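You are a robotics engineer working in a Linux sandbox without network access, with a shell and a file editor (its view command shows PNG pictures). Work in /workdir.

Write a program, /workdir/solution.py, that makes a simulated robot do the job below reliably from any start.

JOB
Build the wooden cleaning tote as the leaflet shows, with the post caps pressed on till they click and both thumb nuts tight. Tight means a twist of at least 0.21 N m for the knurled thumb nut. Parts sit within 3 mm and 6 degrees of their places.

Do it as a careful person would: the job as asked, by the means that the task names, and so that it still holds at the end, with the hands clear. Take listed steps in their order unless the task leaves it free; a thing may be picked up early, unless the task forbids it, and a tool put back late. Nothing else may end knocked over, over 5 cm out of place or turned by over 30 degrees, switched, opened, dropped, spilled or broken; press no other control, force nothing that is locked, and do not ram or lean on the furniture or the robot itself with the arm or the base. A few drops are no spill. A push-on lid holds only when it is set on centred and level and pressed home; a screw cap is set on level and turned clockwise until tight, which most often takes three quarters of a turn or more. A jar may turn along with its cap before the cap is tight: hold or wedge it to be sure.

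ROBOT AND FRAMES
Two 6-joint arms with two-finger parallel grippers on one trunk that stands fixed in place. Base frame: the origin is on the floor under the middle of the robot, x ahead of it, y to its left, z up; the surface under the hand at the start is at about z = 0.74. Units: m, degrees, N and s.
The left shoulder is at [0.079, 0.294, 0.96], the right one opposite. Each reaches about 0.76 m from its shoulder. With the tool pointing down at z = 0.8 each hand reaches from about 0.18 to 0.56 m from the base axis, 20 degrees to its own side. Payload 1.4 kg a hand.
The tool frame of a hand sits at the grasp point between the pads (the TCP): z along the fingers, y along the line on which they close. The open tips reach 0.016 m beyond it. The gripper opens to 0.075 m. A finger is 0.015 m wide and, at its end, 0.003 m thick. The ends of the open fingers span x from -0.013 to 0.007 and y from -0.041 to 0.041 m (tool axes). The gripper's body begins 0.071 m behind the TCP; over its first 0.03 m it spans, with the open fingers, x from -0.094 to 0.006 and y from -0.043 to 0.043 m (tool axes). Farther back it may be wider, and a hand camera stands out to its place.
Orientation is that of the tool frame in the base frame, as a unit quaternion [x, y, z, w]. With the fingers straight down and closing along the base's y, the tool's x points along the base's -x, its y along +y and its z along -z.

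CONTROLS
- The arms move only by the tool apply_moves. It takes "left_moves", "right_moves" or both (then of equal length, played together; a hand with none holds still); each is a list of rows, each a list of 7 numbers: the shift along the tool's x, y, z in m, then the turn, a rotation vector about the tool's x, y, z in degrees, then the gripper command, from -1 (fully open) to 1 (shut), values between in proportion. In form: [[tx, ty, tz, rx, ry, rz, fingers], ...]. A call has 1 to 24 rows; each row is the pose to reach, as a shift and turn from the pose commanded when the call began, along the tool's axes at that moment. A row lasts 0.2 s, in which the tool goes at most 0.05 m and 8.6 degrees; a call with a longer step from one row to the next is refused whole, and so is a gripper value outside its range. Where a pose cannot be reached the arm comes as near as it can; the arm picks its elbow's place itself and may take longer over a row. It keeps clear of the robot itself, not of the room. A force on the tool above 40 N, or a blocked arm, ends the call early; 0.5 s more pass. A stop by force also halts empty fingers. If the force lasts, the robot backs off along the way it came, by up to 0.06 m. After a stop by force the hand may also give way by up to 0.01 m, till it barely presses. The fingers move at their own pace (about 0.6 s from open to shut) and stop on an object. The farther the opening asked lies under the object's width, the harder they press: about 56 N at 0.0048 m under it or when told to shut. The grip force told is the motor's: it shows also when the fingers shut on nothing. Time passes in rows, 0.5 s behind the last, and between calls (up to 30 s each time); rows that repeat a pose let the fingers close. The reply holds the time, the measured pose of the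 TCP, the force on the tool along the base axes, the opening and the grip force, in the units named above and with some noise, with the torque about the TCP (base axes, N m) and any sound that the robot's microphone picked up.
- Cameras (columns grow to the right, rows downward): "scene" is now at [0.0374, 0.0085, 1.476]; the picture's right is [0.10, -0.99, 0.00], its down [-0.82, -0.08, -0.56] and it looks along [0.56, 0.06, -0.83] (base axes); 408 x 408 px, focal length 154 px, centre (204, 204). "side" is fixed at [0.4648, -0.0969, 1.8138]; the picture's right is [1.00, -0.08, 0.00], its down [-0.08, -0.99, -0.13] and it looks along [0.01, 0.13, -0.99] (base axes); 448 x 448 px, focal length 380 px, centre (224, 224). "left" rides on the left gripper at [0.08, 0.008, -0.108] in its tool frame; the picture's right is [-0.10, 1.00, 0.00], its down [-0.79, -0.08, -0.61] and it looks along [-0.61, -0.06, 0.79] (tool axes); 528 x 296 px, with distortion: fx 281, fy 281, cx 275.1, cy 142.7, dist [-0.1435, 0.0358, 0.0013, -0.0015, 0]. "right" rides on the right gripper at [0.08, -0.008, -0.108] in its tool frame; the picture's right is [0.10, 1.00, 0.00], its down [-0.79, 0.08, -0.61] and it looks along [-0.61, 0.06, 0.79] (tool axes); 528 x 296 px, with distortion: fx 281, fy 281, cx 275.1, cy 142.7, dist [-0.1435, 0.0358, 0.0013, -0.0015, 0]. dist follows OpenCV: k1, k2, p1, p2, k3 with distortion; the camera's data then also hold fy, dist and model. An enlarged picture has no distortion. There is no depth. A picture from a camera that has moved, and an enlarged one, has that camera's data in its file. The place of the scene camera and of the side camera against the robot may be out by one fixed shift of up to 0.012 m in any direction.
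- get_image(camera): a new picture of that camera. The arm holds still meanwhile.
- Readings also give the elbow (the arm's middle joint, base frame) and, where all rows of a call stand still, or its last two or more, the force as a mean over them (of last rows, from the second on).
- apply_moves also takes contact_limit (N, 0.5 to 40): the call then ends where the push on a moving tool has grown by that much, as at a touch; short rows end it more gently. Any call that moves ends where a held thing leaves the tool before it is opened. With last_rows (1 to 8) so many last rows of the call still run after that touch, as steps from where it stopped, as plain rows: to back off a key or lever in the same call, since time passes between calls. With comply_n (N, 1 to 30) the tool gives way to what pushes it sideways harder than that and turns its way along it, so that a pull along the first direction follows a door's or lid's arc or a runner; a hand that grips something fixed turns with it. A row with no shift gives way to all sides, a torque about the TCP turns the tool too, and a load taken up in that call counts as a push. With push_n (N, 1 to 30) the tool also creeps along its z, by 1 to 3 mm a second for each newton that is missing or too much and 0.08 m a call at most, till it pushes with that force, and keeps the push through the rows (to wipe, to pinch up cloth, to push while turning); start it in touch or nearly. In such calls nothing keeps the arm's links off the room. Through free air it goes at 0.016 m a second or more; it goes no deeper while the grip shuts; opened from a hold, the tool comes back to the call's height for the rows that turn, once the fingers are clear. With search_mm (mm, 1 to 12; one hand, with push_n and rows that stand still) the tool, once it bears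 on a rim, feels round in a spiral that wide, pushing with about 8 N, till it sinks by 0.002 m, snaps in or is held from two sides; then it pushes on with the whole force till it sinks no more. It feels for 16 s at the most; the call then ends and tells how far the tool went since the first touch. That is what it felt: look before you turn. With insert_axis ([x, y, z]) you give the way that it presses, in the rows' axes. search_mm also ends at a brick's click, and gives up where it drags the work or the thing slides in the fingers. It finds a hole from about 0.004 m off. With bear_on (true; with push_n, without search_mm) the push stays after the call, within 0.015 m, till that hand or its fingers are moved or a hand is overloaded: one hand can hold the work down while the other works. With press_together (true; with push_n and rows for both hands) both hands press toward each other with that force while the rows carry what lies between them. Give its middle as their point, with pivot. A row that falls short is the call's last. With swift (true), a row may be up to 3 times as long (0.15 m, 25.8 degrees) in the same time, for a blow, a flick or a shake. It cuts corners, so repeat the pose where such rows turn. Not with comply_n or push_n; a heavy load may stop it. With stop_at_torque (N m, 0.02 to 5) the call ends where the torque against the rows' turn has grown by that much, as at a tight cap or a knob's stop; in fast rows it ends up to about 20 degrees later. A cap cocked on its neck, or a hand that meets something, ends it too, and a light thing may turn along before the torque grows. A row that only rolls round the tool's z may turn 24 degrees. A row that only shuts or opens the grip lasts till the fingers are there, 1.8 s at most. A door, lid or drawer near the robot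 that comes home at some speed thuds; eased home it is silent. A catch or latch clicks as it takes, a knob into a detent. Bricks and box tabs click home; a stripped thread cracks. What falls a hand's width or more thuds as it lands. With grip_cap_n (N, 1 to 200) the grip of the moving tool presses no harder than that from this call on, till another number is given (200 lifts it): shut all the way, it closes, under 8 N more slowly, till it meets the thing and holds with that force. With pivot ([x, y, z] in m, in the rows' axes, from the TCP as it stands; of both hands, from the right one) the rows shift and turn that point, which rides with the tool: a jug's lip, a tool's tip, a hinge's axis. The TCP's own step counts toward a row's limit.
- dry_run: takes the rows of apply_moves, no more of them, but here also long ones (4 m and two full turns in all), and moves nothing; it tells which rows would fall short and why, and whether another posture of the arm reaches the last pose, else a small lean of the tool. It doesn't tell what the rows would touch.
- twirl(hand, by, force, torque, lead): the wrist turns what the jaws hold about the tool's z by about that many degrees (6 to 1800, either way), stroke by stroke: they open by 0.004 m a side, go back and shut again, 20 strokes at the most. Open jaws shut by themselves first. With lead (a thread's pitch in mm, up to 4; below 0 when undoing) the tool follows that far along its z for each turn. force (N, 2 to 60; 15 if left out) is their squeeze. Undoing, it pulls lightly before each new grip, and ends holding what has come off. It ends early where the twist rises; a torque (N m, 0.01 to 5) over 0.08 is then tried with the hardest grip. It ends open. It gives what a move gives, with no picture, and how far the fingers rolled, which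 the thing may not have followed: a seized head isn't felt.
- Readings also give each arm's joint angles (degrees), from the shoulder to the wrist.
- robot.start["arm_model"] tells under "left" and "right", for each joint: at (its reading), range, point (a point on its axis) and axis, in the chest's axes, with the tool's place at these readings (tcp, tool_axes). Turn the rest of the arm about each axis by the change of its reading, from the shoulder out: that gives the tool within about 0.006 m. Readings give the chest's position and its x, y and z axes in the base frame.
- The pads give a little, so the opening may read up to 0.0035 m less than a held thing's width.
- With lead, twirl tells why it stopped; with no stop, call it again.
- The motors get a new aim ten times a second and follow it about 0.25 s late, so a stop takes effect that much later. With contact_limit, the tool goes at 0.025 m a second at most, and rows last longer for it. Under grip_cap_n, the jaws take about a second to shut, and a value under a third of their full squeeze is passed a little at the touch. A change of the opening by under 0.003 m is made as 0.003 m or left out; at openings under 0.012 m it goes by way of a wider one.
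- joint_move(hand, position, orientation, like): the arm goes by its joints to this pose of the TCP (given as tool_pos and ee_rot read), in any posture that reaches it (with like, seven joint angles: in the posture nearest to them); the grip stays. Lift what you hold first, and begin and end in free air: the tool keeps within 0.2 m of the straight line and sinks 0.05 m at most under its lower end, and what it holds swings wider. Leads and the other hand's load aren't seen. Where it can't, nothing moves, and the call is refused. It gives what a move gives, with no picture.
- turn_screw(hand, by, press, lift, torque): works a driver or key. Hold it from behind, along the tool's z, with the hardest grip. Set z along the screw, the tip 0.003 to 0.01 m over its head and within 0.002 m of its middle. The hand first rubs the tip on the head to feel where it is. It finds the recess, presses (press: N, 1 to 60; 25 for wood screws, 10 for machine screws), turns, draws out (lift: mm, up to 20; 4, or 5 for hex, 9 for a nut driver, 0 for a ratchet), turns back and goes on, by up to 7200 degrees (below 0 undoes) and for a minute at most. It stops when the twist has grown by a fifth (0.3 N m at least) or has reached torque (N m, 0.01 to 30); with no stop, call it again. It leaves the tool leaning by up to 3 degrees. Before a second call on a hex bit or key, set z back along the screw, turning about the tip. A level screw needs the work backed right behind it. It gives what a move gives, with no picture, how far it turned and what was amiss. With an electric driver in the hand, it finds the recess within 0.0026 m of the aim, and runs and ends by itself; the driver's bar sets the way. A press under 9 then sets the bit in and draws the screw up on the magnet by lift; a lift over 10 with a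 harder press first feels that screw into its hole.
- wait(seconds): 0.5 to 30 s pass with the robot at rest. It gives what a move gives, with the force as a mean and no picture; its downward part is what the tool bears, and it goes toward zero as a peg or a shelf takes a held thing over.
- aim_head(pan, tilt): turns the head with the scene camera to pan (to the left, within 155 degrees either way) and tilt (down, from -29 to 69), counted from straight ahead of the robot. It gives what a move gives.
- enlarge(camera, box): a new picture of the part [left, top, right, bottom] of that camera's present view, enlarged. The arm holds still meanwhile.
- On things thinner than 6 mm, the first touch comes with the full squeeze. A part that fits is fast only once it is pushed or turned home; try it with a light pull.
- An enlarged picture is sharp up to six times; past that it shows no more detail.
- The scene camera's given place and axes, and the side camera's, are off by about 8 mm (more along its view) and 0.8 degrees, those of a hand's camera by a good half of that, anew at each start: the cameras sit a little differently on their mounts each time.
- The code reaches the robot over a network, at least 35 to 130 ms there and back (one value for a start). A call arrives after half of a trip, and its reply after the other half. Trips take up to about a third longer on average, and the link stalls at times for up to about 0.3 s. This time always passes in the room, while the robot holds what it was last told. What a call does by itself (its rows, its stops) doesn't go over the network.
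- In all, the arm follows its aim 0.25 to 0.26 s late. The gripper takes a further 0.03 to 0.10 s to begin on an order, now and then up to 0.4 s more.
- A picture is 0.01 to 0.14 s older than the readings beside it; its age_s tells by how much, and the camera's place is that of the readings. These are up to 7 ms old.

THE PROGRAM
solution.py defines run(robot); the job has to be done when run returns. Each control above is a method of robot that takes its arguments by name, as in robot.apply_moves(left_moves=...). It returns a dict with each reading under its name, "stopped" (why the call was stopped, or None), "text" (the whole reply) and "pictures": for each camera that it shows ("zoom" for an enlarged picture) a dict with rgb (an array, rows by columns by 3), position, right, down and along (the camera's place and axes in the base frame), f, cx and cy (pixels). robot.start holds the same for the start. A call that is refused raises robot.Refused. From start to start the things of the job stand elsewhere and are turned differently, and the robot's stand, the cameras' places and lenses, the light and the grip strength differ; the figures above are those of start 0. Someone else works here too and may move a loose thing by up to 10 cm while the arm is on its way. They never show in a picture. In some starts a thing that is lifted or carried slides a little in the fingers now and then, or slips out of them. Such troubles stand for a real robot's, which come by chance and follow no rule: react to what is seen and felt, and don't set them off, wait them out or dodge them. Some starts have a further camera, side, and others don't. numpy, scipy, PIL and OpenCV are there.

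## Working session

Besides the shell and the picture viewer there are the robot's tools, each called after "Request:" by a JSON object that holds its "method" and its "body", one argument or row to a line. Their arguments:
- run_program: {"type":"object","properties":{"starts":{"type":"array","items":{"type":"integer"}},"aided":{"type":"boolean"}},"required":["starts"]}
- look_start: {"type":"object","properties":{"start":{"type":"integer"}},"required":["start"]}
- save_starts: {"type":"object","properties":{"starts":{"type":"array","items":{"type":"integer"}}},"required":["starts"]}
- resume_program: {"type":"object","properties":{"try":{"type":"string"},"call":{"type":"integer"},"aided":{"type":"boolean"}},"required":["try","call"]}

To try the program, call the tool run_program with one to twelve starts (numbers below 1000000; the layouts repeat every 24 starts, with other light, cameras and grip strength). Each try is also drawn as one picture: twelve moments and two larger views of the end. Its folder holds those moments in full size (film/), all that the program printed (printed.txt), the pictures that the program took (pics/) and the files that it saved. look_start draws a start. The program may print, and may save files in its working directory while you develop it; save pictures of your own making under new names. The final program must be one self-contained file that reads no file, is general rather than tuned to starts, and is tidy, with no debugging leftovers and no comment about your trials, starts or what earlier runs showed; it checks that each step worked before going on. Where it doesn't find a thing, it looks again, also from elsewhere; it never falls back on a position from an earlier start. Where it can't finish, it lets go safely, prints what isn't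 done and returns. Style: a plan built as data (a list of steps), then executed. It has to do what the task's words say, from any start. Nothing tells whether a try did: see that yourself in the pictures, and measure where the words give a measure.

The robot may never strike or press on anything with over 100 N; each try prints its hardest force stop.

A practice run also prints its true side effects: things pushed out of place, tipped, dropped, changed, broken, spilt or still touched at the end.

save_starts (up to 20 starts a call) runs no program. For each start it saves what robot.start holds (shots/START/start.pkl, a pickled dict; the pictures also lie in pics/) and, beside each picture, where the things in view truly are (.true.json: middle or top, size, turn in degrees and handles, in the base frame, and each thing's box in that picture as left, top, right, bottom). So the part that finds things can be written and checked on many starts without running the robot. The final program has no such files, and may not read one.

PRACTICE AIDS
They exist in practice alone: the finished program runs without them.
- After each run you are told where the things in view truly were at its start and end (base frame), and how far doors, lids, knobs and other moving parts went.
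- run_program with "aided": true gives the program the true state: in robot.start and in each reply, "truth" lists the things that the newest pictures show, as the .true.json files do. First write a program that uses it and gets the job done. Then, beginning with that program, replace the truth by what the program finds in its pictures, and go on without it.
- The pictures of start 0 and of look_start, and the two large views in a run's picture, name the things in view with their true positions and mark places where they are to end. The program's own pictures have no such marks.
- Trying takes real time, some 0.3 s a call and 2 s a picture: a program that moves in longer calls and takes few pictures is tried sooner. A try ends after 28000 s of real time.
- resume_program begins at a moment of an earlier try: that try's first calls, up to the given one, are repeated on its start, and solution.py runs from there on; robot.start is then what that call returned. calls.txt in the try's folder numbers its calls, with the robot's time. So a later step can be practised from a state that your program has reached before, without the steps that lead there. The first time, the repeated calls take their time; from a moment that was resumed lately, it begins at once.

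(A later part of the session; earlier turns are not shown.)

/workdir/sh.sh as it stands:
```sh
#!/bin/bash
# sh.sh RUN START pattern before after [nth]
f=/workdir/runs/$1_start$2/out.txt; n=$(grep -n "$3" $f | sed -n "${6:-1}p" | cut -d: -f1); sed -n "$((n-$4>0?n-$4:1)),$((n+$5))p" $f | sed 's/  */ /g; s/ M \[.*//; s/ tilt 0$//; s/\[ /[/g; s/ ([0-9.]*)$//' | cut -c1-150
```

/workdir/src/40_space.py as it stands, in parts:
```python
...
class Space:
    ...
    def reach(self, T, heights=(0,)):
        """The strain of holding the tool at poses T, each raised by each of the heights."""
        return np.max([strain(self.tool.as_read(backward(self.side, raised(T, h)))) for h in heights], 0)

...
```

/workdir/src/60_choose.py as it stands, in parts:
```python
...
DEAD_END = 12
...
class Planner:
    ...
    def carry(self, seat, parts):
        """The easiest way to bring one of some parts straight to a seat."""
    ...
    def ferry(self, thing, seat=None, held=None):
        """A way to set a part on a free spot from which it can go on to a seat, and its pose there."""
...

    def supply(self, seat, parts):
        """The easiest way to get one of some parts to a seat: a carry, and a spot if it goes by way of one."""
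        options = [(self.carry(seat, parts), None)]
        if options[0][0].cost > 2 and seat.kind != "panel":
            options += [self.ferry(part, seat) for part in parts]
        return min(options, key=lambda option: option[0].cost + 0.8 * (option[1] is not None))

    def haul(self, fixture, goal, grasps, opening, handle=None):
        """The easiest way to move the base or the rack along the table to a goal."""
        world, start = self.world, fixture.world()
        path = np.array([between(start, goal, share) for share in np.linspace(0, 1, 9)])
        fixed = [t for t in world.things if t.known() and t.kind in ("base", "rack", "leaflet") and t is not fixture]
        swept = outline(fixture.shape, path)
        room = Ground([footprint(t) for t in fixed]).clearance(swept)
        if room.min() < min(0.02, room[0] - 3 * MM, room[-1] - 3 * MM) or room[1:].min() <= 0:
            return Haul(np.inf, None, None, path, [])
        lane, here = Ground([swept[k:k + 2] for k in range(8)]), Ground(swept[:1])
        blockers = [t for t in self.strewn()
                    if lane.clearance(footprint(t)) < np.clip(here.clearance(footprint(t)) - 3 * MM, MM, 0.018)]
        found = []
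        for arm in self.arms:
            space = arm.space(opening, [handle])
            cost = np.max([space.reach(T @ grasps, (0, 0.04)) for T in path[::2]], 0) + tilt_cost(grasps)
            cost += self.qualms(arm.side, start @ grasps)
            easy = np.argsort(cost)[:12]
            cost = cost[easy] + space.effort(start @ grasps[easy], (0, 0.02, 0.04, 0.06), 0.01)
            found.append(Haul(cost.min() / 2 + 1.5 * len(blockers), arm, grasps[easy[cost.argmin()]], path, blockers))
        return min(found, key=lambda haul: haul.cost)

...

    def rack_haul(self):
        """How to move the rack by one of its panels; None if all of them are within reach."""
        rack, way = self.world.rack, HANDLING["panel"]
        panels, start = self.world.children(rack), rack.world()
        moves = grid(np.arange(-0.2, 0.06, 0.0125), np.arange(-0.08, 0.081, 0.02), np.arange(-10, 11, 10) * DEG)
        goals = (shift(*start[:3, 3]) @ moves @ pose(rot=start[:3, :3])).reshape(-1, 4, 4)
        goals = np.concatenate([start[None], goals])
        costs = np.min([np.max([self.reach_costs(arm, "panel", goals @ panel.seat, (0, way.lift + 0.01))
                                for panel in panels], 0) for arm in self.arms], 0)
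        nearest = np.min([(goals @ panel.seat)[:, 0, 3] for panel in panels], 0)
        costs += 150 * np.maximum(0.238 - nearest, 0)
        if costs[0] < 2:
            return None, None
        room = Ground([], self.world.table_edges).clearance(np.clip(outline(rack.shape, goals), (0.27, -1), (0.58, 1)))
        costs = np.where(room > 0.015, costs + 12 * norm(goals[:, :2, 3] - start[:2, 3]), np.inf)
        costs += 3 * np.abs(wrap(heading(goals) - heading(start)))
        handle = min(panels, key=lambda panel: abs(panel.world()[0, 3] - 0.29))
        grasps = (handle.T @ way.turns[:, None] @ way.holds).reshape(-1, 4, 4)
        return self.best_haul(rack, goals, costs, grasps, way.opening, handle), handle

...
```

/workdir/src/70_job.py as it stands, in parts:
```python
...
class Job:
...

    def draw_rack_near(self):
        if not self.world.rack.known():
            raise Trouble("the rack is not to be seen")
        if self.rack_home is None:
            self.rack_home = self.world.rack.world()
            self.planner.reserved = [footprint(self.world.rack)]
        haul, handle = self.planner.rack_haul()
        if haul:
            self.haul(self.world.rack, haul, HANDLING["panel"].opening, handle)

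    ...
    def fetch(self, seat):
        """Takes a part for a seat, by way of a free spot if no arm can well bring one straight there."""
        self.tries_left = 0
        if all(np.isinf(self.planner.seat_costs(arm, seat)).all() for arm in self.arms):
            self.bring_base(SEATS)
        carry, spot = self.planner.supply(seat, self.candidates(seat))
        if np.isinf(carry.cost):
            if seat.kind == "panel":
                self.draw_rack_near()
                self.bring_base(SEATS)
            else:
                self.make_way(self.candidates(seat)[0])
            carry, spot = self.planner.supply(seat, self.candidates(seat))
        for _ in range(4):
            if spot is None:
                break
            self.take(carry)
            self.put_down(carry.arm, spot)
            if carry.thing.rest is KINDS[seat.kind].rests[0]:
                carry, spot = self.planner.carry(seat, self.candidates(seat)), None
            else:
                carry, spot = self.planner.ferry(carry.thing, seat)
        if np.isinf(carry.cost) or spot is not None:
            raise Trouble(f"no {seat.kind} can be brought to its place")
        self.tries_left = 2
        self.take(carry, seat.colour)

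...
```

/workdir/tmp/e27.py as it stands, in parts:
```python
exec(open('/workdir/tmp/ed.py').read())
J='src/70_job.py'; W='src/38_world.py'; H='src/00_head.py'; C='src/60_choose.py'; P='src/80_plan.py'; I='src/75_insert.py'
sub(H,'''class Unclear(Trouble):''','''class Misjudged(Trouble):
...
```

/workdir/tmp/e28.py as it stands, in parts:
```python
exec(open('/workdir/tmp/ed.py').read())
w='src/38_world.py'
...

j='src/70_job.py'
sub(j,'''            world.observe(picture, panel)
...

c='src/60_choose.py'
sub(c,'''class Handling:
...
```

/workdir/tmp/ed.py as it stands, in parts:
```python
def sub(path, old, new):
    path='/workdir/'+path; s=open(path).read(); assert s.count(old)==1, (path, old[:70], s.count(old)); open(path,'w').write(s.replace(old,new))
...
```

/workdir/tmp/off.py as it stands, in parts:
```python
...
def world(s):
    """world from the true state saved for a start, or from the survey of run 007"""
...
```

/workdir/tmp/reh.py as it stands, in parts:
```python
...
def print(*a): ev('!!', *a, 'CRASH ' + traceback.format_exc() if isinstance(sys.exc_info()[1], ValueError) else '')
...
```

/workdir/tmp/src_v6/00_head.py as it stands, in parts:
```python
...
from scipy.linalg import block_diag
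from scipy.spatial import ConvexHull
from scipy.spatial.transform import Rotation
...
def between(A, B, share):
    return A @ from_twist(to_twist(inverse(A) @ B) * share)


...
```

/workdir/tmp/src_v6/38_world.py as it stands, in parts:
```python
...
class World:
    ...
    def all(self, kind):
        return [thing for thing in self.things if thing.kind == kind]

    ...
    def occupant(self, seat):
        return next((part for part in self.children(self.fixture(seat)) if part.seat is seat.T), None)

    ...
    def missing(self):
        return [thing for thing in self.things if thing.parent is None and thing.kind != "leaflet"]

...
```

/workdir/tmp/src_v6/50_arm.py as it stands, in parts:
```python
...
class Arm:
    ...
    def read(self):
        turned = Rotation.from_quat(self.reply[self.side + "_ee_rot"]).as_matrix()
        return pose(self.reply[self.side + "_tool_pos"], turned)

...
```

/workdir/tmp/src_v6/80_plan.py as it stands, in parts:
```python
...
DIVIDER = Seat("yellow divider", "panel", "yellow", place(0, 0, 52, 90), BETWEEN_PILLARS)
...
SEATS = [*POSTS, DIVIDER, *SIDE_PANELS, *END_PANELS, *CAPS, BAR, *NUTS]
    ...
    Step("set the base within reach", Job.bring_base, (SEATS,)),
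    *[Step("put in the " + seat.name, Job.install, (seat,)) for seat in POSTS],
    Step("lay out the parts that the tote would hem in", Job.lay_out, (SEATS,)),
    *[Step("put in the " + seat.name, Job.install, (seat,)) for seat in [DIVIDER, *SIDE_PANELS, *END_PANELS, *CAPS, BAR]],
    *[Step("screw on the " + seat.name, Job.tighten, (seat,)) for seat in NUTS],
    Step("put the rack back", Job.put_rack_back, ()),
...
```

```bash
cd /workdir; python3 - <<'E'
exec(open('/workdir/tmp/ed.py').read())
sub('src/00_head.py','from scipy.spatial import ConvexHull','from scipy.optimize import linear_sum_assignment\nfrom scipy.spatial import ConvexHull')
between('src/60_choose.py','    def supply(','    def haul(','''    def share_out(self, seat, panels):
        """The panel for a seat that leaves the others easy to put in: not every seat allows the hold for a far one."""
        seats = [seat] + [other for other in SEATS if other.colour == seat.colour and other is not seat
                          and not self.world.occupant(other)][:len(panels) - 1]
        costs = [[min(self.carry(each, [panel]).cost, DEAD_END) ** 2 for panel in panels] for each in seats]
        return panels[linear_sum_assignment(costs)[1][0]]

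    def supply(self, seat, parts):
        """The easiest way to get one of some parts to a seat: a carry, and a spot if it goes by way of one."""
        if seat.kind == "panel":
            return self.carry(seat, [self.share_out(seat, parts)]), None
        options = [(self.carry(seat, parts), None)]
        if options[0][0].cost > 2:
            options += [self.ferry(part, seat) for part in parts]
        return min(options, key=lambda option: option[0].cost + 0.8 * (option[1] is not None))

''')
sub('src/60_choose.py','''    def rack_haul(self):
        """How to move the rack by one of its panels; None if all of them are within reach."""''','''    def rack_haul(self, seat=None):
        """How to move the rack by one of its panels; None if all are within reach, in a hold that a seat allows."""''')
sub('src/60_choose.py','goals @ panel.seat, (0, way.lift + 0.01))','goals @ panel.seat, (0, way.lift + 0.01), seat)')
sub('src/70_job.py','def draw_rack_near(self):','def draw_rack_near(self, seat=None):')
sub('src/70_job.py','self.planner.rack_haul()','self.planner.rack_haul(seat)')
sub('src/70_job.py','''                self.draw_rack_near()
                self.bring''','''                self.draw_rack_near(DIVIDER)
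                self.bring''')
E
./build.sh tmp/hooks.py;  export OMP_NUM_THREADS=1; (timeout 550 python3 tmp/reh.py 0 1 2 3 4 5 6 7 8 0:1 0:2 3:1 > tmp/reh_a.txt 2>&1 &) ; timeout 550 python3 tmp/reh.py 10 11 12 13 14 15 16 17 0:3 0:4 3:2 > tmp/reh_b.txt 2>&1; sleep 20; cat tmp/reh_a.txt tmp/reh_b.txt | cut -c1-200; cat tmp/off.py
```

```text
built 2732
0 OK   t 941 cpu 33 maxcost 1.9 putdowns 6 hauls ['b'] strokes ['30', '22']
1 OK   t 1025 cpu 33 maxcost 1.6 putdowns 6 hauls ['r', 'b', 'r'] strokes ['24', '31']
2 OK   t 834 cpu 21 maxcost 2.6 putdowns 4 hauls ['b'] strokes ['22', '30']
3 OK   t 945 cpu 25 maxcost 2.5 putdowns 6 hauls ['b'] strokes ['25', '31']
4 OK   t 951 cpu 30 maxcost 5.0 putdowns 7 hauls ['r', 'b', 'r'] strokes ['24', '31']
5 OK   t 867 cpu 28 maxcost 1.6 putdowns 3 hauls ['b'] strokes ['24', '31']
6 OK   t 933 cpu 34 maxcost 1.6 putdowns 5 hauls ['b'] strokes ['21', '31']
7 OK   t 1022 cpu 35 maxcost 2.1 putdowns 8 hauls ['r', 'b', 'r'] strokes ['31', '22']
8 OK   t 970 cpu 29 maxcost 1.6 putdowns 6 hauls ['b'] strokes ['23', '31']
0:1 OK   t 950 cpu 37 maxcost 3.0 putdowns 7 hauls ['b'] strokes ['31', '23']
0:2 OK   t 947 cpu 35 maxcost 1.6 putdowns 7 hauls ['b'] strokes ['31', '22']
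3:1 OK   t 977 cpu 28 maxcost 2.3 putdowns 6 hauls ['b'] strokes ['30', '31']
10 OK   t 1007 cpu 36 maxcost 5.3 putdowns 7 hauls ['r', 'b', 'r'] strokes ['31', '25']
11 OK   t 1042 cpu 44 maxcost 5.3 putdowns 9 hauls ['b'] strokes ['31', '19']
12 OK   t 956 cpu 26 maxcost 1.6 putdowns 5 hauls ['r', 'b', 'r'] strokes ['31', '31']
13 OK   t 908 cpu 43 maxcost 1.9 putdowns 6 hauls ['b', 'b'] strokes ['31', '31']
14 OK   t 1057 cpu 34 maxcost 1.7 putdowns 7 hauls ['r', 'b', 'r'] strokes ['30', '31']
15 OK   t 915 cpu 35 maxcost 2.0 putdowns 5 hauls ['r', 'b', 'b'] strokes ['31', '23']
16 OK   t 988 cpu 29 maxcost 3.1 putdowns 6 hauls ['r', 'b', 'r'] strokes ['27', '31']
17 OK   t 930 cpu 29 maxcost 3.1 putdowns 5 hauls ['r', 'b', 'r'] strokes ['25', '31']
0:3 OK   t 941 cpu 33 maxcost 1.6 putdowns 6 hauls ['b'] strokes ['31', '20']
0:4 OK   t 1022 cpu 39 maxcost 1.9 putdowns 9 hauls ['b'] strokes ['31', '23']
3:2 OK   t 955 cpu 26 maxcost 2.0 putdowns 6 hauls ['b'] strokes ['22', '31']
import glob,pickle,sys,time,os
exec(''.join(open(f).read() for f in sorted(glob.glob('/workdir/src/*.py'))))
np.set_printoptions(precision=1,suppress=True,linewidth=200)
sys.path.insert(0,'/workdir')
class R: pass
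def world(s):
    """world from the true state saved for a start, or from the survey of run 007"""
    f=f'/workdir/tmp/W{s}.pkl'
    if not os.path.exists(f):
        import json
        from PIL import Image
        d=[d for d in sorted(glob.glob(f'/workdir/runs/*_start{s}')) if len(glob.glob(d+'/pics/*zoom.json'))>=8][-1];W=World()
        data=stitch([{**json.load(open(g)),'rgb':np.array(Image.open(g[:-4]+'png').convert('RGB'))} for g in sorted(glob.glob(d+'/pics/*zoom.json'))[:8]])
        W.head=Camera(W.belief,W.floor,camera_pose(data),spread((6,6,9),.6));pic=Picture(data,W.head);W.map_table(pic);W.find_lost(pic)
        [W.observe(pic,p) for p in W.all('panel')]
        pickle.dump([(t.kind,t.T,t.colour,t.parent is not None, KINDS[t.kind].rests.index(t.rest) if 0 else 0) for t in W.things[:-1]]+[W.table_edges],open(f,'wb'))
    D=pickle.load(open(f,'rb'));W=World();W.table_edges=D[-1]
    for t,(k,T,c,ok,_) in zip(W.things,D[:-1]):
        t.colour=c
        if ok and k!='panel': t.attach(W.table,T,spread(1,1))
    r=R();r.start=pickle.load(open('/workdir/shots/0/start.pkl','rb'))
    arms=[Arm(r,W,x) for x in SIDES]
    return W,arms,Planner(W,arms)
```

```bash
cd /workdir; export OMP_NUM_THREADS=1; cat > tmp/mk.py <<'E'
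exec(open('/workdir/tmp/off.py').read())
for s in sys.argv[1:]:
    W,_,_=world(int(s)); print(s,[t.kind for t in W.missing()],[p.colour for p in W.all('panel')])
E
python3 tmp/mk.py 57 42 43 44 & python3 tmp/mk.py 45 46 47; wait
A=""; B=""; for n in 57 42 43 44 45 46 47; do A="$A $n"; B="$B $n:1"; done; for n in 1 2 4 5 6 7 8 10 11 12 13 14 15 16 17; do A="$A $n:11"; B="$B $n:12"; done; for n in 57 42 43 44 45 46 47 0 3; do A="$A $n:13"; B="$B $n:14"; done
nohup python3 tmp/reh.py $A > tmp/reh_a.txt 2>&1 &
nohup python3 tmp/reh.py $B > tmp/reh_b.txt 2>&1 &
sleep 1; cat src/10_kin.py | head -45; cat src/30_vision.py
```

```text
45 [] ['white', 'blue', 'white', 'white', 'yellow', 'blue', 'white']
46 [] ['white', 'blue', 'white', 'white', 'yellow', 'blue', 'white']
47 [] ['white', 'blue', 'white', 'white', 'yellow', 'blue', 'white']
57 [] ['white', 'blue', 'white', 'white', 'yellow', 'blue', 'white']
42 [] ['white', 'blue', 'white', 'white', 'yellow', 'blue', 'white']
43 [] ['white', 'blue', 'white', 'white', 'yellow', 'blue', 'white']
44 [] ['white', 'blue', 'white', 'white', 'yellow', 'blue', 'white']
# -------------------------------------------------------------- kinematics

SIDES = {"left": 1, "right": -1}
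UPPER_ARM, FOREARM, ELBOW_OFFSET, WRIST = 0.264, 0.245, 0.06, 0.0738
TOOL = shift(0.044, 0, 0.1663)
JOINT_AXES = "zyyyxz"
JOINT_LOW = np.array([-125, -45, 32, -87, -70, -115]) * DEG
JOINT_HIGH = np.array([125, 100, 170, 87, 70, 115]) * DEG
JOINT_SPARE = np.array([8, 8, 14, 8, 8, 8]) * DEG
JOINT_EASE = np.array([20, 15, 28, 10, 30, 20]) * DEG


def chain(side, q):
    """The frames of the six joints and of the tool, for one posture or many."""
    links = (shift(0.06, 0.3 * SIDES[side], 0.96), shift(0.02), shift(z=UPPER_ARM),
             shift(-ELBOW_OFFSET, 0, FOREARM), shift(z=WRIST), np.eye(4))
    frames, T = [], np.eye(4)
    for k, (link, axis) in enumerate(zip(links, JOINT_AXES)):
        T = T @ link @ turn(axis, q[..., k])
        frames.append(T)
    return frames + [T @ TOOL]


def forward(side, q):
    return chain(side, q)[-1]


def backward(side, T):
    """The elbow-up posture for tool poses T; not a number where out of reach."""
    w = (T @ inverse(TOOL))[..., :3, 3] - (0.06, 0.3 * SIDES[side], 0.96)
    q1 = np.arctan2(w[..., 1], w[..., 0])
    local = turn("z", -q1) @ T
    pitch = np.arctan2(local[..., 0, 2], local[..., 2, 2]) % (2 * np.pi)
    q5 = -np.arcsin(np.clip(local[..., 1, 2], -1, 1))
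    q6 = np.arctan2(local[..., 1, 0], local[..., 1, 1])
    r = norm(w[..., :2]) - 0.02 - WRIST * np.sin(pitch)
    z = w[..., 2] - WRIST * np.cos(pitch)
    lower = np.hypot(FOREARM, ELBOW_OFFSET)
    cosine = (r * r + z * z - UPPER_ARM ** 2 - lower ** 2) / (2 * UPPER_ARM * lower)
    bend = np.arccos(np.where(np.abs(cosine) < 1, cosine, np.nan))
    q2 = np.arctan2(r, z) - np.arctan2(lower * np.sin(bend), UPPER_ARM + lower * np.cos(bend))
    q3 = bend + np.arctan2(ELBOW_OFFSET, FOREARM)
    return np.stack([q1, q2, q3, pitch - q2 - q3, q5, q6], -1)


# ------------------------------------------------------------------ vision

HUES = {"wood": (0.72, 0.06), "brown": (0.56, -0.04), "yellow": (1.2, 0.35),
        "blue": (-0.85, 0.05), "white": (0.08, 0.02)}
RANDOM = np.random.default_rng(0)


def orthonormal(rot):
    u, _, v = np.linalg.svd(rot)
    return u @ v


def camera_pose(data):
    return pose(data["position"], orthonormal(np.array([data["right"], data["down"], data["along"]]).T))


def sample(image, u):
    u = u.astype(np.float32)
    return cv2.remap(image, u[..., 0], u[..., 1], cv2.INTER_LINEAR, borderMode=cv2.BORDER_REPLICATE)


class Picture:
    """One picture with its lens, the camera's frame and a mask of what the hand covers."""

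    def __init__(self, data, camera):
        self.camera, self.f, self.dist = camera, data["f"], data.get("dist")
        self.centre = np.array([data["cx"], data["cy"]]) - 0.5
        self.rgb = cv2.GaussianBlur(data["rgb"].astype(np.float32), (0, 0), 0.7)
        self.size = np.array(self.rgb.shape[1::-1])
        self.covered = np.zeros(self.rgb.shape[:2], np.uint8)
        light = self.rgb.mean(2) + 25
        self.slopes = [cv2.Sobel(self.rgb, -1, dx, 1 - dx) / (8 * light[..., None]) for dx in (1, 0)]
        self.faint = max(0.035, 4 * np.median(norm(self.slopes[0][::3, ::3])))
        self.maps = {}

    def project(self, points):
        x, y = np.moveaxis(points[..., :2] / np.maximum(points[..., 2:], 1e-3), -1, 0)
        if self.dist is not None:
            k1, k2, p1, p2, _ = self.dist
            r = np.minimum(x * x + y * y, 2.5)
            g = 1 + k1 * r + k2 * r * r
            x, y = x * g + 2 * p1 * x * y + p2 * (r + 2 * x * x), y * g + p1 * (r + 2 * y * y) + 2 * p2 * x * y
        return np.stack([x, y], -1) * self.f + self.centre

    def rays(self, u):
        xy = (u - self.centre) / self.f
        if self.dist is not None:
            xy = cv2.undistortPoints(xy[:, None], np.eye(3), np.array(self.dist))[:, 0]
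        return np.c_[xy, np.ones(len(xy))]

    def shows(self, points, screens=(), grown=0.4 * MM):
        """Which points are in the picture and behind neither the hand nor one of the (shape, pose) screens."""
        u = self.project(points)
        ok = (points[:, 2] > 0.02) & (u > 2).all(1) & (u < self.size - 3).all(1)
        ok[ok] = self.covered[tuple(u[ok].round().astype(int).T[::-1])] == 0
        rays = points / norm(points)[:, None]
        for shape, where in screens:
            middle, radius = shape.ball()
            near = ok & (norm(np.cross(rays, apply(where, middle))) < radius + grown)
            if near.any():
                back = inverse(where)
                ok[near] = ~shape.hides(apply(back, points[near]), back[:3, 3], grown)
        return ok

    def cover(self, points):
        hull = cv2.convexHull(self.project(points).round().astype(np.int32))
        cv2.fillConvexPoly(self.covered, hull, 1)
        cv2.polylines(self.covered, [hull], True, 1, round(self.f / 90))

    def hues(self):
        """Two colour values for each pixel that are zero on the grey table."""
        if "hues" not in self.maps:
            r, g, b = np.moveaxis(np.log(cv2.GaussianBlur(self.rgb, (0, 0), 1) + 6), 2, 0)
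            hues = np.dstack([r - b, g - (r + b) / 2])
            if self.camera.cast is None:
                some = hues[::4, ::4][(self.rgb[::4, ::4].mean(2) > 50) & (self.covered[::4, ::4] == 0)]
                self.camera.cast = np.median(some[np.abs(some[:, 0] + 0.05) < 0.4], 0)
            self.maps["hues"] = hues - self.camera.cast
        return self.maps["hues"]

    def painted(self, colours):
        """A mask of the pixels that have about one of the colours."""
        near = [norm((self.hues() - HUES[c]) * (1, 3)) < (0.1 if c == "white" else 0.38) for c in colours]
        light = self.rgb.mean(2) / np.median(self.rgb)
        lit = [mask & (light > (1.25 if c == "white" else 0.3)) for c, mask in zip(colours, near)]
        return cv2.erode(np.uint8(np.any(lit, 0) & (self.covered == 0)), np.ones((3, 3)))

    def edge_map(self, level):
        """Edge strength in eight directions, pooled over cells of 2 ** level pixels."""
        if 0 not in self.maps:
            gx, gy = self.slopes
            xx, yy, xy = (gx * gx).sum(2), (gy * gy).sum(2), (gx * gy).sum(2)
            angle = np.arctan2(2 * xy, xx - yy) / 2
            strength = (xx + yy) / (xx + yy + self.faint ** 2)
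            self.maps[0] = np.array([np.where(self.covered, 0.2, strength * np.maximum(
                np.cos(2 * angle - k * np.pi / 4), 0) ** 2) * 255 for k in range(8)], np.uint8)
        if level not in self.maps:
            cell = 2 ** level
            self.maps[level] = np.array([cv2.GaussianBlur(cv2.dilate(m, np.ones((cell + 1,) * 2))[::cell, ::cell],
                                                          (0, 0), 0.7) for m in self.maps[0]])
        return self.maps[level]

    def nearest_edges(self, u, normals, reach):
        """For each point the way to the best edge along its normal, and that edge's strength."""
        steps = np.arange(-np.ceil(2.5 * reach) - 1, np.ceil(2.5 * reach) + 1.1, 0.5)
        lines = u[:, None] + steps[:, None] * normals[:, None]
        along = normals[:, None, ::-1] * (1.2, -1.2)
        profile = sum(sample(self.rgb, lines + k * along) for k in (-1, 0, 1)) / 3
        slope = norm(profile[:, 2:] - profile[:, :-2])
        a, b, c = slope[:, :-2], slope[:, 1:-1], slope[:, 2:]
        peak = (b > a) & (b >= c)
        offset = steps[2:-2] + 0.25 * peak * (a - c) / np.minimum(a - 2 * b + c, -1e-9)
        contrast = peak * b / (profile[:, 2:-2].mean(2) + 25)
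        strength = contrast ** 2 / (contrast ** 2 + self.faint ** 2)
        best = np.arange(len(u)), (strength * np.exp(-0.5 * (offset / reach) ** 2)).argmax(1)
        return offset[best], strength[best]


Match = namedtuple("Match", "T information score evidence")


class Fit:
    """Fits a shape to a picture, given its expected pose T in the camera and the covariance of that."""

    def __init__(self, picture, shape, T, cov, others=()):
        self.picture, self.shape, self.T, self.cov, self.others = picture, shape, T, cov, others
        self.weight = np.linalg.inv(cov)

    def visible(self, T, most):
        eye = inverse(T)[:3, 3]
        points, tangents = self.shape.edges(eye)
        stride = max(1, int(len(points) / (4 * most)), int(2 * norm(eye) / self.picture.f / MM))
        points, tangents = points[::stride], tangents[::stride]
        ok = ~self.shape.hides(points, eye)
        ok[ok] = self.picture.shows(apply(T, points[ok]), self.others)
        keep = np.flatnonzero(ok)[::max(1, round(ok.sum() / most))]
        return points[keep], tangents[keep], ok.sum() * stride * MM * self.picture.f / norm(eye)

    def linearise(self, T, points, tangents):
        """Pixels, their normals, and how they move with a twist of the shape."""
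        moves = [np.broadcast_to(e, points.shape) for e in np.eye(3)] + [np.cross(e, points) for e in np.eye(3)]
        u = self.picture.project(apply(T, points))
        change = (self.picture.project(apply(T, points + 1e-6 * np.array(moves + [tangents]))) - u) / 1e-6
        normals = change[6, :, ::-1] * (-1, 1) / (norm(change[6])[:, None] + 1e-9)
        return u, normals, np.moveaxis(change[:6], 0, -1)

    def search(self, count=600):
        """Likely twists from the expected pose, best first, found by annealed sampling."""
        points, tangents, _ = self.visible(self.T, 160)
        if len(points) < 12:
            return [], 0
        u, normals, flow = self.linearise(self.T, points, tangents)
        bins = np.round(np.arctan2(normals[:, 1], normals[:, 0]) * 8 / np.pi).astype(int) % 8
        stiffness = np.einsum("nij,nik->jk", flow, flow) / len(u)
        top = int(np.clip(np.log2(np.sqrt(np.trace(stiffness @ self.cov)) / 2), 0, 4))
        twists, cov = np.zeros((1, 6)), self.cov * 1.5
        for level in (top, *range(top, -1, -1), 0):
            fresh = RANDOM.normal(size=(count, 6)) @ np.linalg.cholesky(cov).T
            twists = np.vstack([twists, twists[RANDOM.integers(len(twists), size=count)] + fresh])
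            maps = self.picture.edge_map(level)
            cells = ((u + (twists @ flow.reshape(-1, 6).T).reshape(len(twists), -1, 2)) / 2 ** level + 0.5).astype(int)
            rows, columns = (np.clip(cells[..., k], 0, maps.shape[2 - k] - 1) for k in (1, 0))
            scores = maps[bins, rows, columns].mean(1) / 255 - 0.002 * ((twists @ self.weight) * twists).sum(1)
            apart = twists @ np.linalg.cholesky(stiffness + 1e-6 * np.eye(6)) / 2 ** level
            ranked, best = np.argsort(-scores)[:200], []
            while len(ranked) and len(best) < 12:
                best.append(ranked[0])
                ranked = ranked[norm(apart[ranked] - apart[ranked[0]]) > 1.5]
            twists, cov = twists[best], np.linalg.inv(self.weight + stiffness / 4 ** level)
        return twists, scores[best[0]]

    def refine(self, twist, reaches=(2.5, 2, 1.5, 1.2, 1, 1)):
        """Draws the edges onto those of the picture; the seventh unknown is the shape's swell."""
        T, weight = self.T @ from_twist(twist), block_diag(self.weight, 1)
        for k, reach in enumerate(reaches):
            if k % 3 == 0:
                points, tangents, length = self.visible(T, 500)
                if len(points) < 12:
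                    return None
            u, normals, flow = self.linearise(T, points, tangents)
            slope = np.einsum("ni,nij->nj", normals, flow)
            slope = np.c_[slope, slope[:, 1] * np.sign(points[:, 1]) * self.shape.swell]
            offset, strength = self.picture.nearest_edges(u, normals, reach)
            twist, step = np.r_[to_twist(inverse(self.T) @ T), 0], np.zeros(7)
            for _ in range(3):
                w = strength / (1 + ((offset - slope @ step) / (0.6 * reach)) ** 2) ** 2
                w *= min(length / 3, 80) / len(w) / 0.4 ** 2
                H = slope.T @ (slope * w[:, None])
                step = np.linalg.solve(H + weight, slope.T @ (w * offset) - weight @ twist)
            T = T @ from_twist(step[:6])
        score = (strength * np.exp(-0.5 * ((offset - slope @ step) / 0.7) ** 2)).mean()
        return Match(T, H[:6, :6] - np.outer(H[6, :6], H[6, :6]) / (H[6, 6] + 1), score, (score - 0.3) * length)

    def best(self, twists=None):
        twists = self.search()[0] if twists is None else twists
        matches = [m for m in map(self.refine, twists[:3]) if m]
        return max(matches, key=lambda m: m.evidence - 2 * self.surprise(m), default=None)

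    def surprise(self, match):
        twist = to_twist(inverse(self.T) @ match.T)
        return twist @ self.weight @ twist

    def plausible(self, match):
        """Whether a match is near enough, and has the more evidence the farther off it is."""
        return self.surprise(match) < 50 and match.evidence > 2 * norm(match.T[:3, 3] - self.T[:3, 3]) / MM

    def share(self):
        """How much of the side that faces the camera is in view."""
        eye = inverse(self.T)[:3, 3]
        points = self.shape.edges(eye)[0][::5]
        return self.picture.shows(apply(self.T, points[~self.shape.hides(points, eye)]), self.others).mean()

    def room(self, T, but=None):
        """How far the shape's core is from the other shapes."""
        core = apply(T, self.shape.core)
        return min((other.distance(apply(inverse(U), core)).min(initial=1) for other, U in self.others
                    if other is not but), default=1)

    def colour(self, T, likely):
        """The name of the colour that the picture has within the shape; near misses go to the likely ones."""
        core = self.shape.core[self.picture.shows(apply(T, self.shape.core), self.others)]
        if not len(core):
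            return None
        hue = np.median(sample(self.picture.hues(), self.picture.project(apply(T, core))[None])[0], 0)
        return min(HUES, key=lambda name: norm((hue - HUES[name]) * (1, 3)) - 0.25 * (name in likely))
```

```bash
cd /workdir; for d in runs/026_start* runs/027_start*; do echo "${d##*/}: $(grep PRINT $d/out.txt | sed 's/.*PRINT //; s/put in the //; s/screw on the //' | cut -c1-70 | uniq -c | sed 's/  */ /g' | tr '\n' ';' | cut -c1-420)"; done; awk 'length>120{print FILENAME": "FNR": "length}' src/*.py
```

```text
026_start24:  1 white side panel 4: the panel does not go in ; 1 post cap 2: the cap did not stay where it was set down ; 1 The tote is built. ;
026_start25:  1 The tote is built. ;
026_start26:  1 post cap 2: something has been moved ; 1 The tote is built. ;
026_start27:  1 post cap 3: the cap did not stay where it was set down ; 1 The tote is built. ;
026_start29:  1 The tote is built. ;
026_start30:  12 post cap 4: a cap is out of reach ; 1 Not done: post cap 4; put in the handle bar; thumb nut 1; screw on the;
026_start31:  1 set the base within reach: the base has to be gripped anew ; 1 white side panel 4: the panel stands otherwise than was thought ; 1 blue end panel 2: the panel stands otherwise than was thought ; 2 handle bar: the bar does not go in ; 1 The tote is built. ;
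026_start32:  1 post cap 3: something has been moved ; 1 thumb nut 1: the nut is hard to make out ; 1 thumb nut 1: the nut does not run down its stud ; 1 The tote is built. ;
026_start45:  1 The tote is built. ;
026_start46:  1 set the base within reach: something has been moved ; 1 white side panel 3: the panel stands otherwise than was thought ; 1 The tote is built. ;
026_start61:  4 lay out the parts that the tote would hem in: the nut is not as it was; 1 thumb nut 2: the fingers do not get to the nut ; 1 thumb nut 2: the arm was stopped in row 14 (right hand): the held thin; 1 The tote is built. ;
026_start65:  1 corner post 1: the post stands otherwise than was thought ; 1 corner post 4: the post does not go in ; 1 thumb nut 1: the arm is at the end of its reach ; 5 thumb nut 1: the base is not where it was ; 1 thumb nut 1: the base cannot be made out ; 1 thumb nut 1: something holds the hand back ; 2 thumb nut 1: the arm was stopped in row 2 (right hand): the force on t; 2 put away the held part: the arm was stopped in r
027_start33:  1 corner post 4: the post stands otherwise than was thought ; 2 white side panel 2: something holds the hand back ; 1 The tote is built. ;
027_start34:  1 white side panel 3: the panel stands otherwise than was thought ; 1 The tote is built. ;
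027_start35:  1 thumb nut 1: the arm was stopped in row 7 (right hand): the held thing; 2 thumb nut 2: there is no way to get at a nut ; 6 thumb nut 2: no thumb nut 2 is to be seen ; 1 thumb nut 2: there is no way to get at a nut ; 3 thumb nut 2: no thumb nut 2 is to be seen ; 1 Not done: thumb nut 2; put the rack back; take the hands clear ;
027_start40:  1 set the base within reach: something has been moved ; 1 lay out the parts that the tote would hem in: the arm was stopped in r; 1 yellow divider: no yellow divider is to be seen ; 1 yellow divider: something holds the hand back ; 10 yellow divider: no yellow divider is to be seen ; 1 Not done: yellow divider; put in the white side panel 1; put in the wh;
027_start42:  1 thumb nut 2: the nut does not go in ; 1 The tote is built. ;
027_start43:  1 handle bar: something has been moved ; 1 The tote is built. ;
027_start44:  1 The tote is built. ;
027_start47:  1 corner post 1: the post does not go in ; 1 The tote is built. ;
027_start54:  1 The tote is built. ;
027_start60:  1 set the base within reach: the bar stands otherwise than was thought ; 1 The tote is built. ;
027_start62:  1 thumb nut 2: the arm was stopped in row 6 (right hand): the held thing; 11 thumb nut 2: the nut does not run down its stud ; 1 Not done: thumb nut 2; put the rack back; take the hands clear ;
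027_start89:  1 thumb nut 1: the nut is not as it was seen before ; 2 thumb nut 1: the wrist has no room to turn the nut ; 1 The tote is built. ;
src/38_world.py: 127: 121
src/38_world.py: 200: 127
src/40_space.py: 73: 126
src/50_arm.py: 105: 122
src/50_arm.py: 180: 123
src/75_insert.py: 41: 123
src/80_plan.py: 28: 122
```

```bash
cd /workdir; ./sh.sh 027 33 "holds the hand back" 12 0 | cut -c1-140; echo ..; ./sh.sh 027 33 "holds the hand back" 9 0 2 | cut -c1-140; echo; ./sh.sh 027 89 "no room to turn" 9 0 | cut -c1-140; echo; ./sh.sh 030 59 "sticks" 12 0 | cut -c1-140
```

```text
[329 514] .3 [3.6 -0.7 89.6 3.6 -0.6 91.3] lag [-2.4 0.5 -7.1] F [0.5 -0.1 0. ]
[330 514] .1 [3.5 -1.1 86. 3.5 -1.1 87.9] lag [-4.1 1.2 -8.7] F [4.5 -1.1 1.1]
[331 515] .1 [2.7 -0.4 85.4 2.7 -0.5 86.6] lag [-5.5 1.3 -10.5] F [-5.3 3.5 -1.6]
[332 516] .1 [2.5 -0.7 85. 2.5 -0.7 85.8] lag [-7.1 1.1 -11.9] F [-0.7 2. -0.5]
[333 517] .1 [2.3 -0.6 83. 2.3 -0.2 83.6] lag [-8.5 1.4 -11.4] F [1.7 0.7 0.3]
[333 517] settle False [2.3 -0.5 -0. 2.3 -0.1 0.6]
[334 517] see panel None
[334 517] see#146 base True s0.80 e914 su6 tier0/1 wood d [-4.4 -0.3 0.5 -0.1 0.8 -0. ] 
[335 518] .1 [4.8 -0.2 79.8 4.8 -0. 81.5] lag [-11.3 1.3 -11.4] F [-2.7 2.9 -0.4]
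[336 519] .1 [4.7 -0.4 79.5 4.7 -0.2 80.8] lag [-14.5 1.7 -11.8] F [9.1 -2.7 1.7]
[337 520] .1 [4.6 -0. 78.7 4.6 0.1 80. ] lag [-17.3 1.7 -11.4] F [7.8 -2.2 1.5]
[338 521] .4 [6. -0.2 79.2 5.9 0.1 81. ] lag [-1. 0.1 -0.6] F [1. 0.5 -1.1]
[338 521] PRINT put in the white side panel 2: something holds the hand back 
..
[365 552] .1 [2.2 -0.7 84.3 2.2 -0.6 85.3] lag [-7.3 1.6 -6.8] F [4.9 -0.1 1.6]
[365 552] settle False [2.3 -0.6 1.3 2.3 -0.5 2.3]
[366 552] see panel None
[366 552] see#165 base True s0.81 e915 su2 tier0/1 wood d [-3.6 0.1 0.1 0.1 0.4 -0.1] 
[367 554] .1 [4.6 -0.5 82.7 4.6 -0.3 84. ] lag [-10.2 1.7 -9.1] F [4.6 -0.4 1.3]
[368 554] .1 [4.3 -0.7 80.2 4.3 -0.7 81.3] lag [-13. 2.2 -9.4] F [4.5 0.2 1. ]
[369 555] .1 [4.1 -0.5 80. 4.1 -0.6 80.9] lag [-15.7 2.4 -10. ] F [4.1 1. 1.9]
[370 556] .1 [3.8 -0.4 78.7 3.8 -0.4 79.7] lag [-18. 2.6 -9.5] F [9.3 -0.2 0. ]
[371 558] .4 [6.2 -1.1 78.5 6.2 -0.6 80.7] lag [-1.8 0.3 -0.1] F [4.1 -0.3 0.3]
[371 558] PRINT put in the white side panel 2: something holds the hand back 

[790 1113] route room 40 mid 40 37 via [-56 2 96 56 0 9 -15 2 109 50 5 17]
[792 1122] swing r p[504. -294. 808.] q[1. 37. 93. 33. 3. 16.]
[793 1122] see#299 nut True s0.87 e163 su3 tier0/1 yellow d [-2.6 -2.5 -2.3 -0.4 0.4 -0.1] 
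[794 1122] see#300 nut True s0.81 e314 su2 tier0/1 yellow d [0.1 0.1 0.1 -0.2 -0.2 0.1] 
[796 1124] settle True [1. 1.4 -0.1]
[800 1128] settle True [-0.6 -0.6 -1.1]
[801 1130] grip 26.2
[802 1130] see#301 nut True s0.82 e305 su3 tier0/3 yellow d [-0.5 0. -2.6 0. -0.5 -0. ] 
[804 1132] see#302 nut True s0.77 e277 su0 tier0/3 yellow d [0.1 0. -0.1 0. -0. 0. ] 
[804 1132] PRINT screw on the thumb nut 1: the wrist has no room to turn the nut 

[117 209] see#59 base True s0.80 e1281 su9 tier0/1 wood d [-1.9 -7.9 -0.3 2.4 0.1 -2.2] 
[119 211] see#60 base True s0.82 e1341 su4 tier0/1 wood d [-1.7 -6. -2.4 -0.1 0.2 -1.7] 
[121 212] see#61 base True s0.83 e1376 su0 tier0/1 wood d [-0.4 0.5 -0.9 0.2 0.2 -0.5] 
[123 215] see#62 base True s0.85 e1447 su2 tier0/1 wood d [-3.4 0.1 -0.1 0.2 0.3 -3.1] 
[125 217] see#63 base True s0.86 e1370 su3 tier0/1 wood d [-3.5 1. 1.4 0.3 0.1 -4.2] 
[127 218] see#64 base True s0.82 e1252 su12 tier0/1 wood d [-2. 6. 2.9 2.7 0.1 -2.5] 
[129 220] see#65 base True s0.83 e1298 su18 tier0/1 wood d [-1.4 3.2 3.4 3.7 -0.1 -3. ] 
[131 221] see#66 base True s0.84 e1314 su18 tier0/1 wood d [-1.7 1.1 3. 4. -0.2 -2.3] 
[133 224] see#67 base True s0.84 e1374 su13 tier0/1 wood d [-6.2 -9.8 -2.2 -0.3 -0.3 -6.9] 
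[135 226] see#68 base True s0.82 e1256 su7 tier0/1 wood d [-6.8 0.9 -0.7 -0.3 -0.2 -7.3] 
[137 228] see#69 base True s0.81 e1256 su5 tier0/1 wood d [-5.7 0.9 -0.4 0. -0. -6.1] 
[139 230] see#70 base True s0.82 e1288 su4 tier0/1 wood d [-4.4 0.6 -0.3 0.2 -0.1 -5.3] 
[140 231] PRINT set the base within reach: the base sticks 
```

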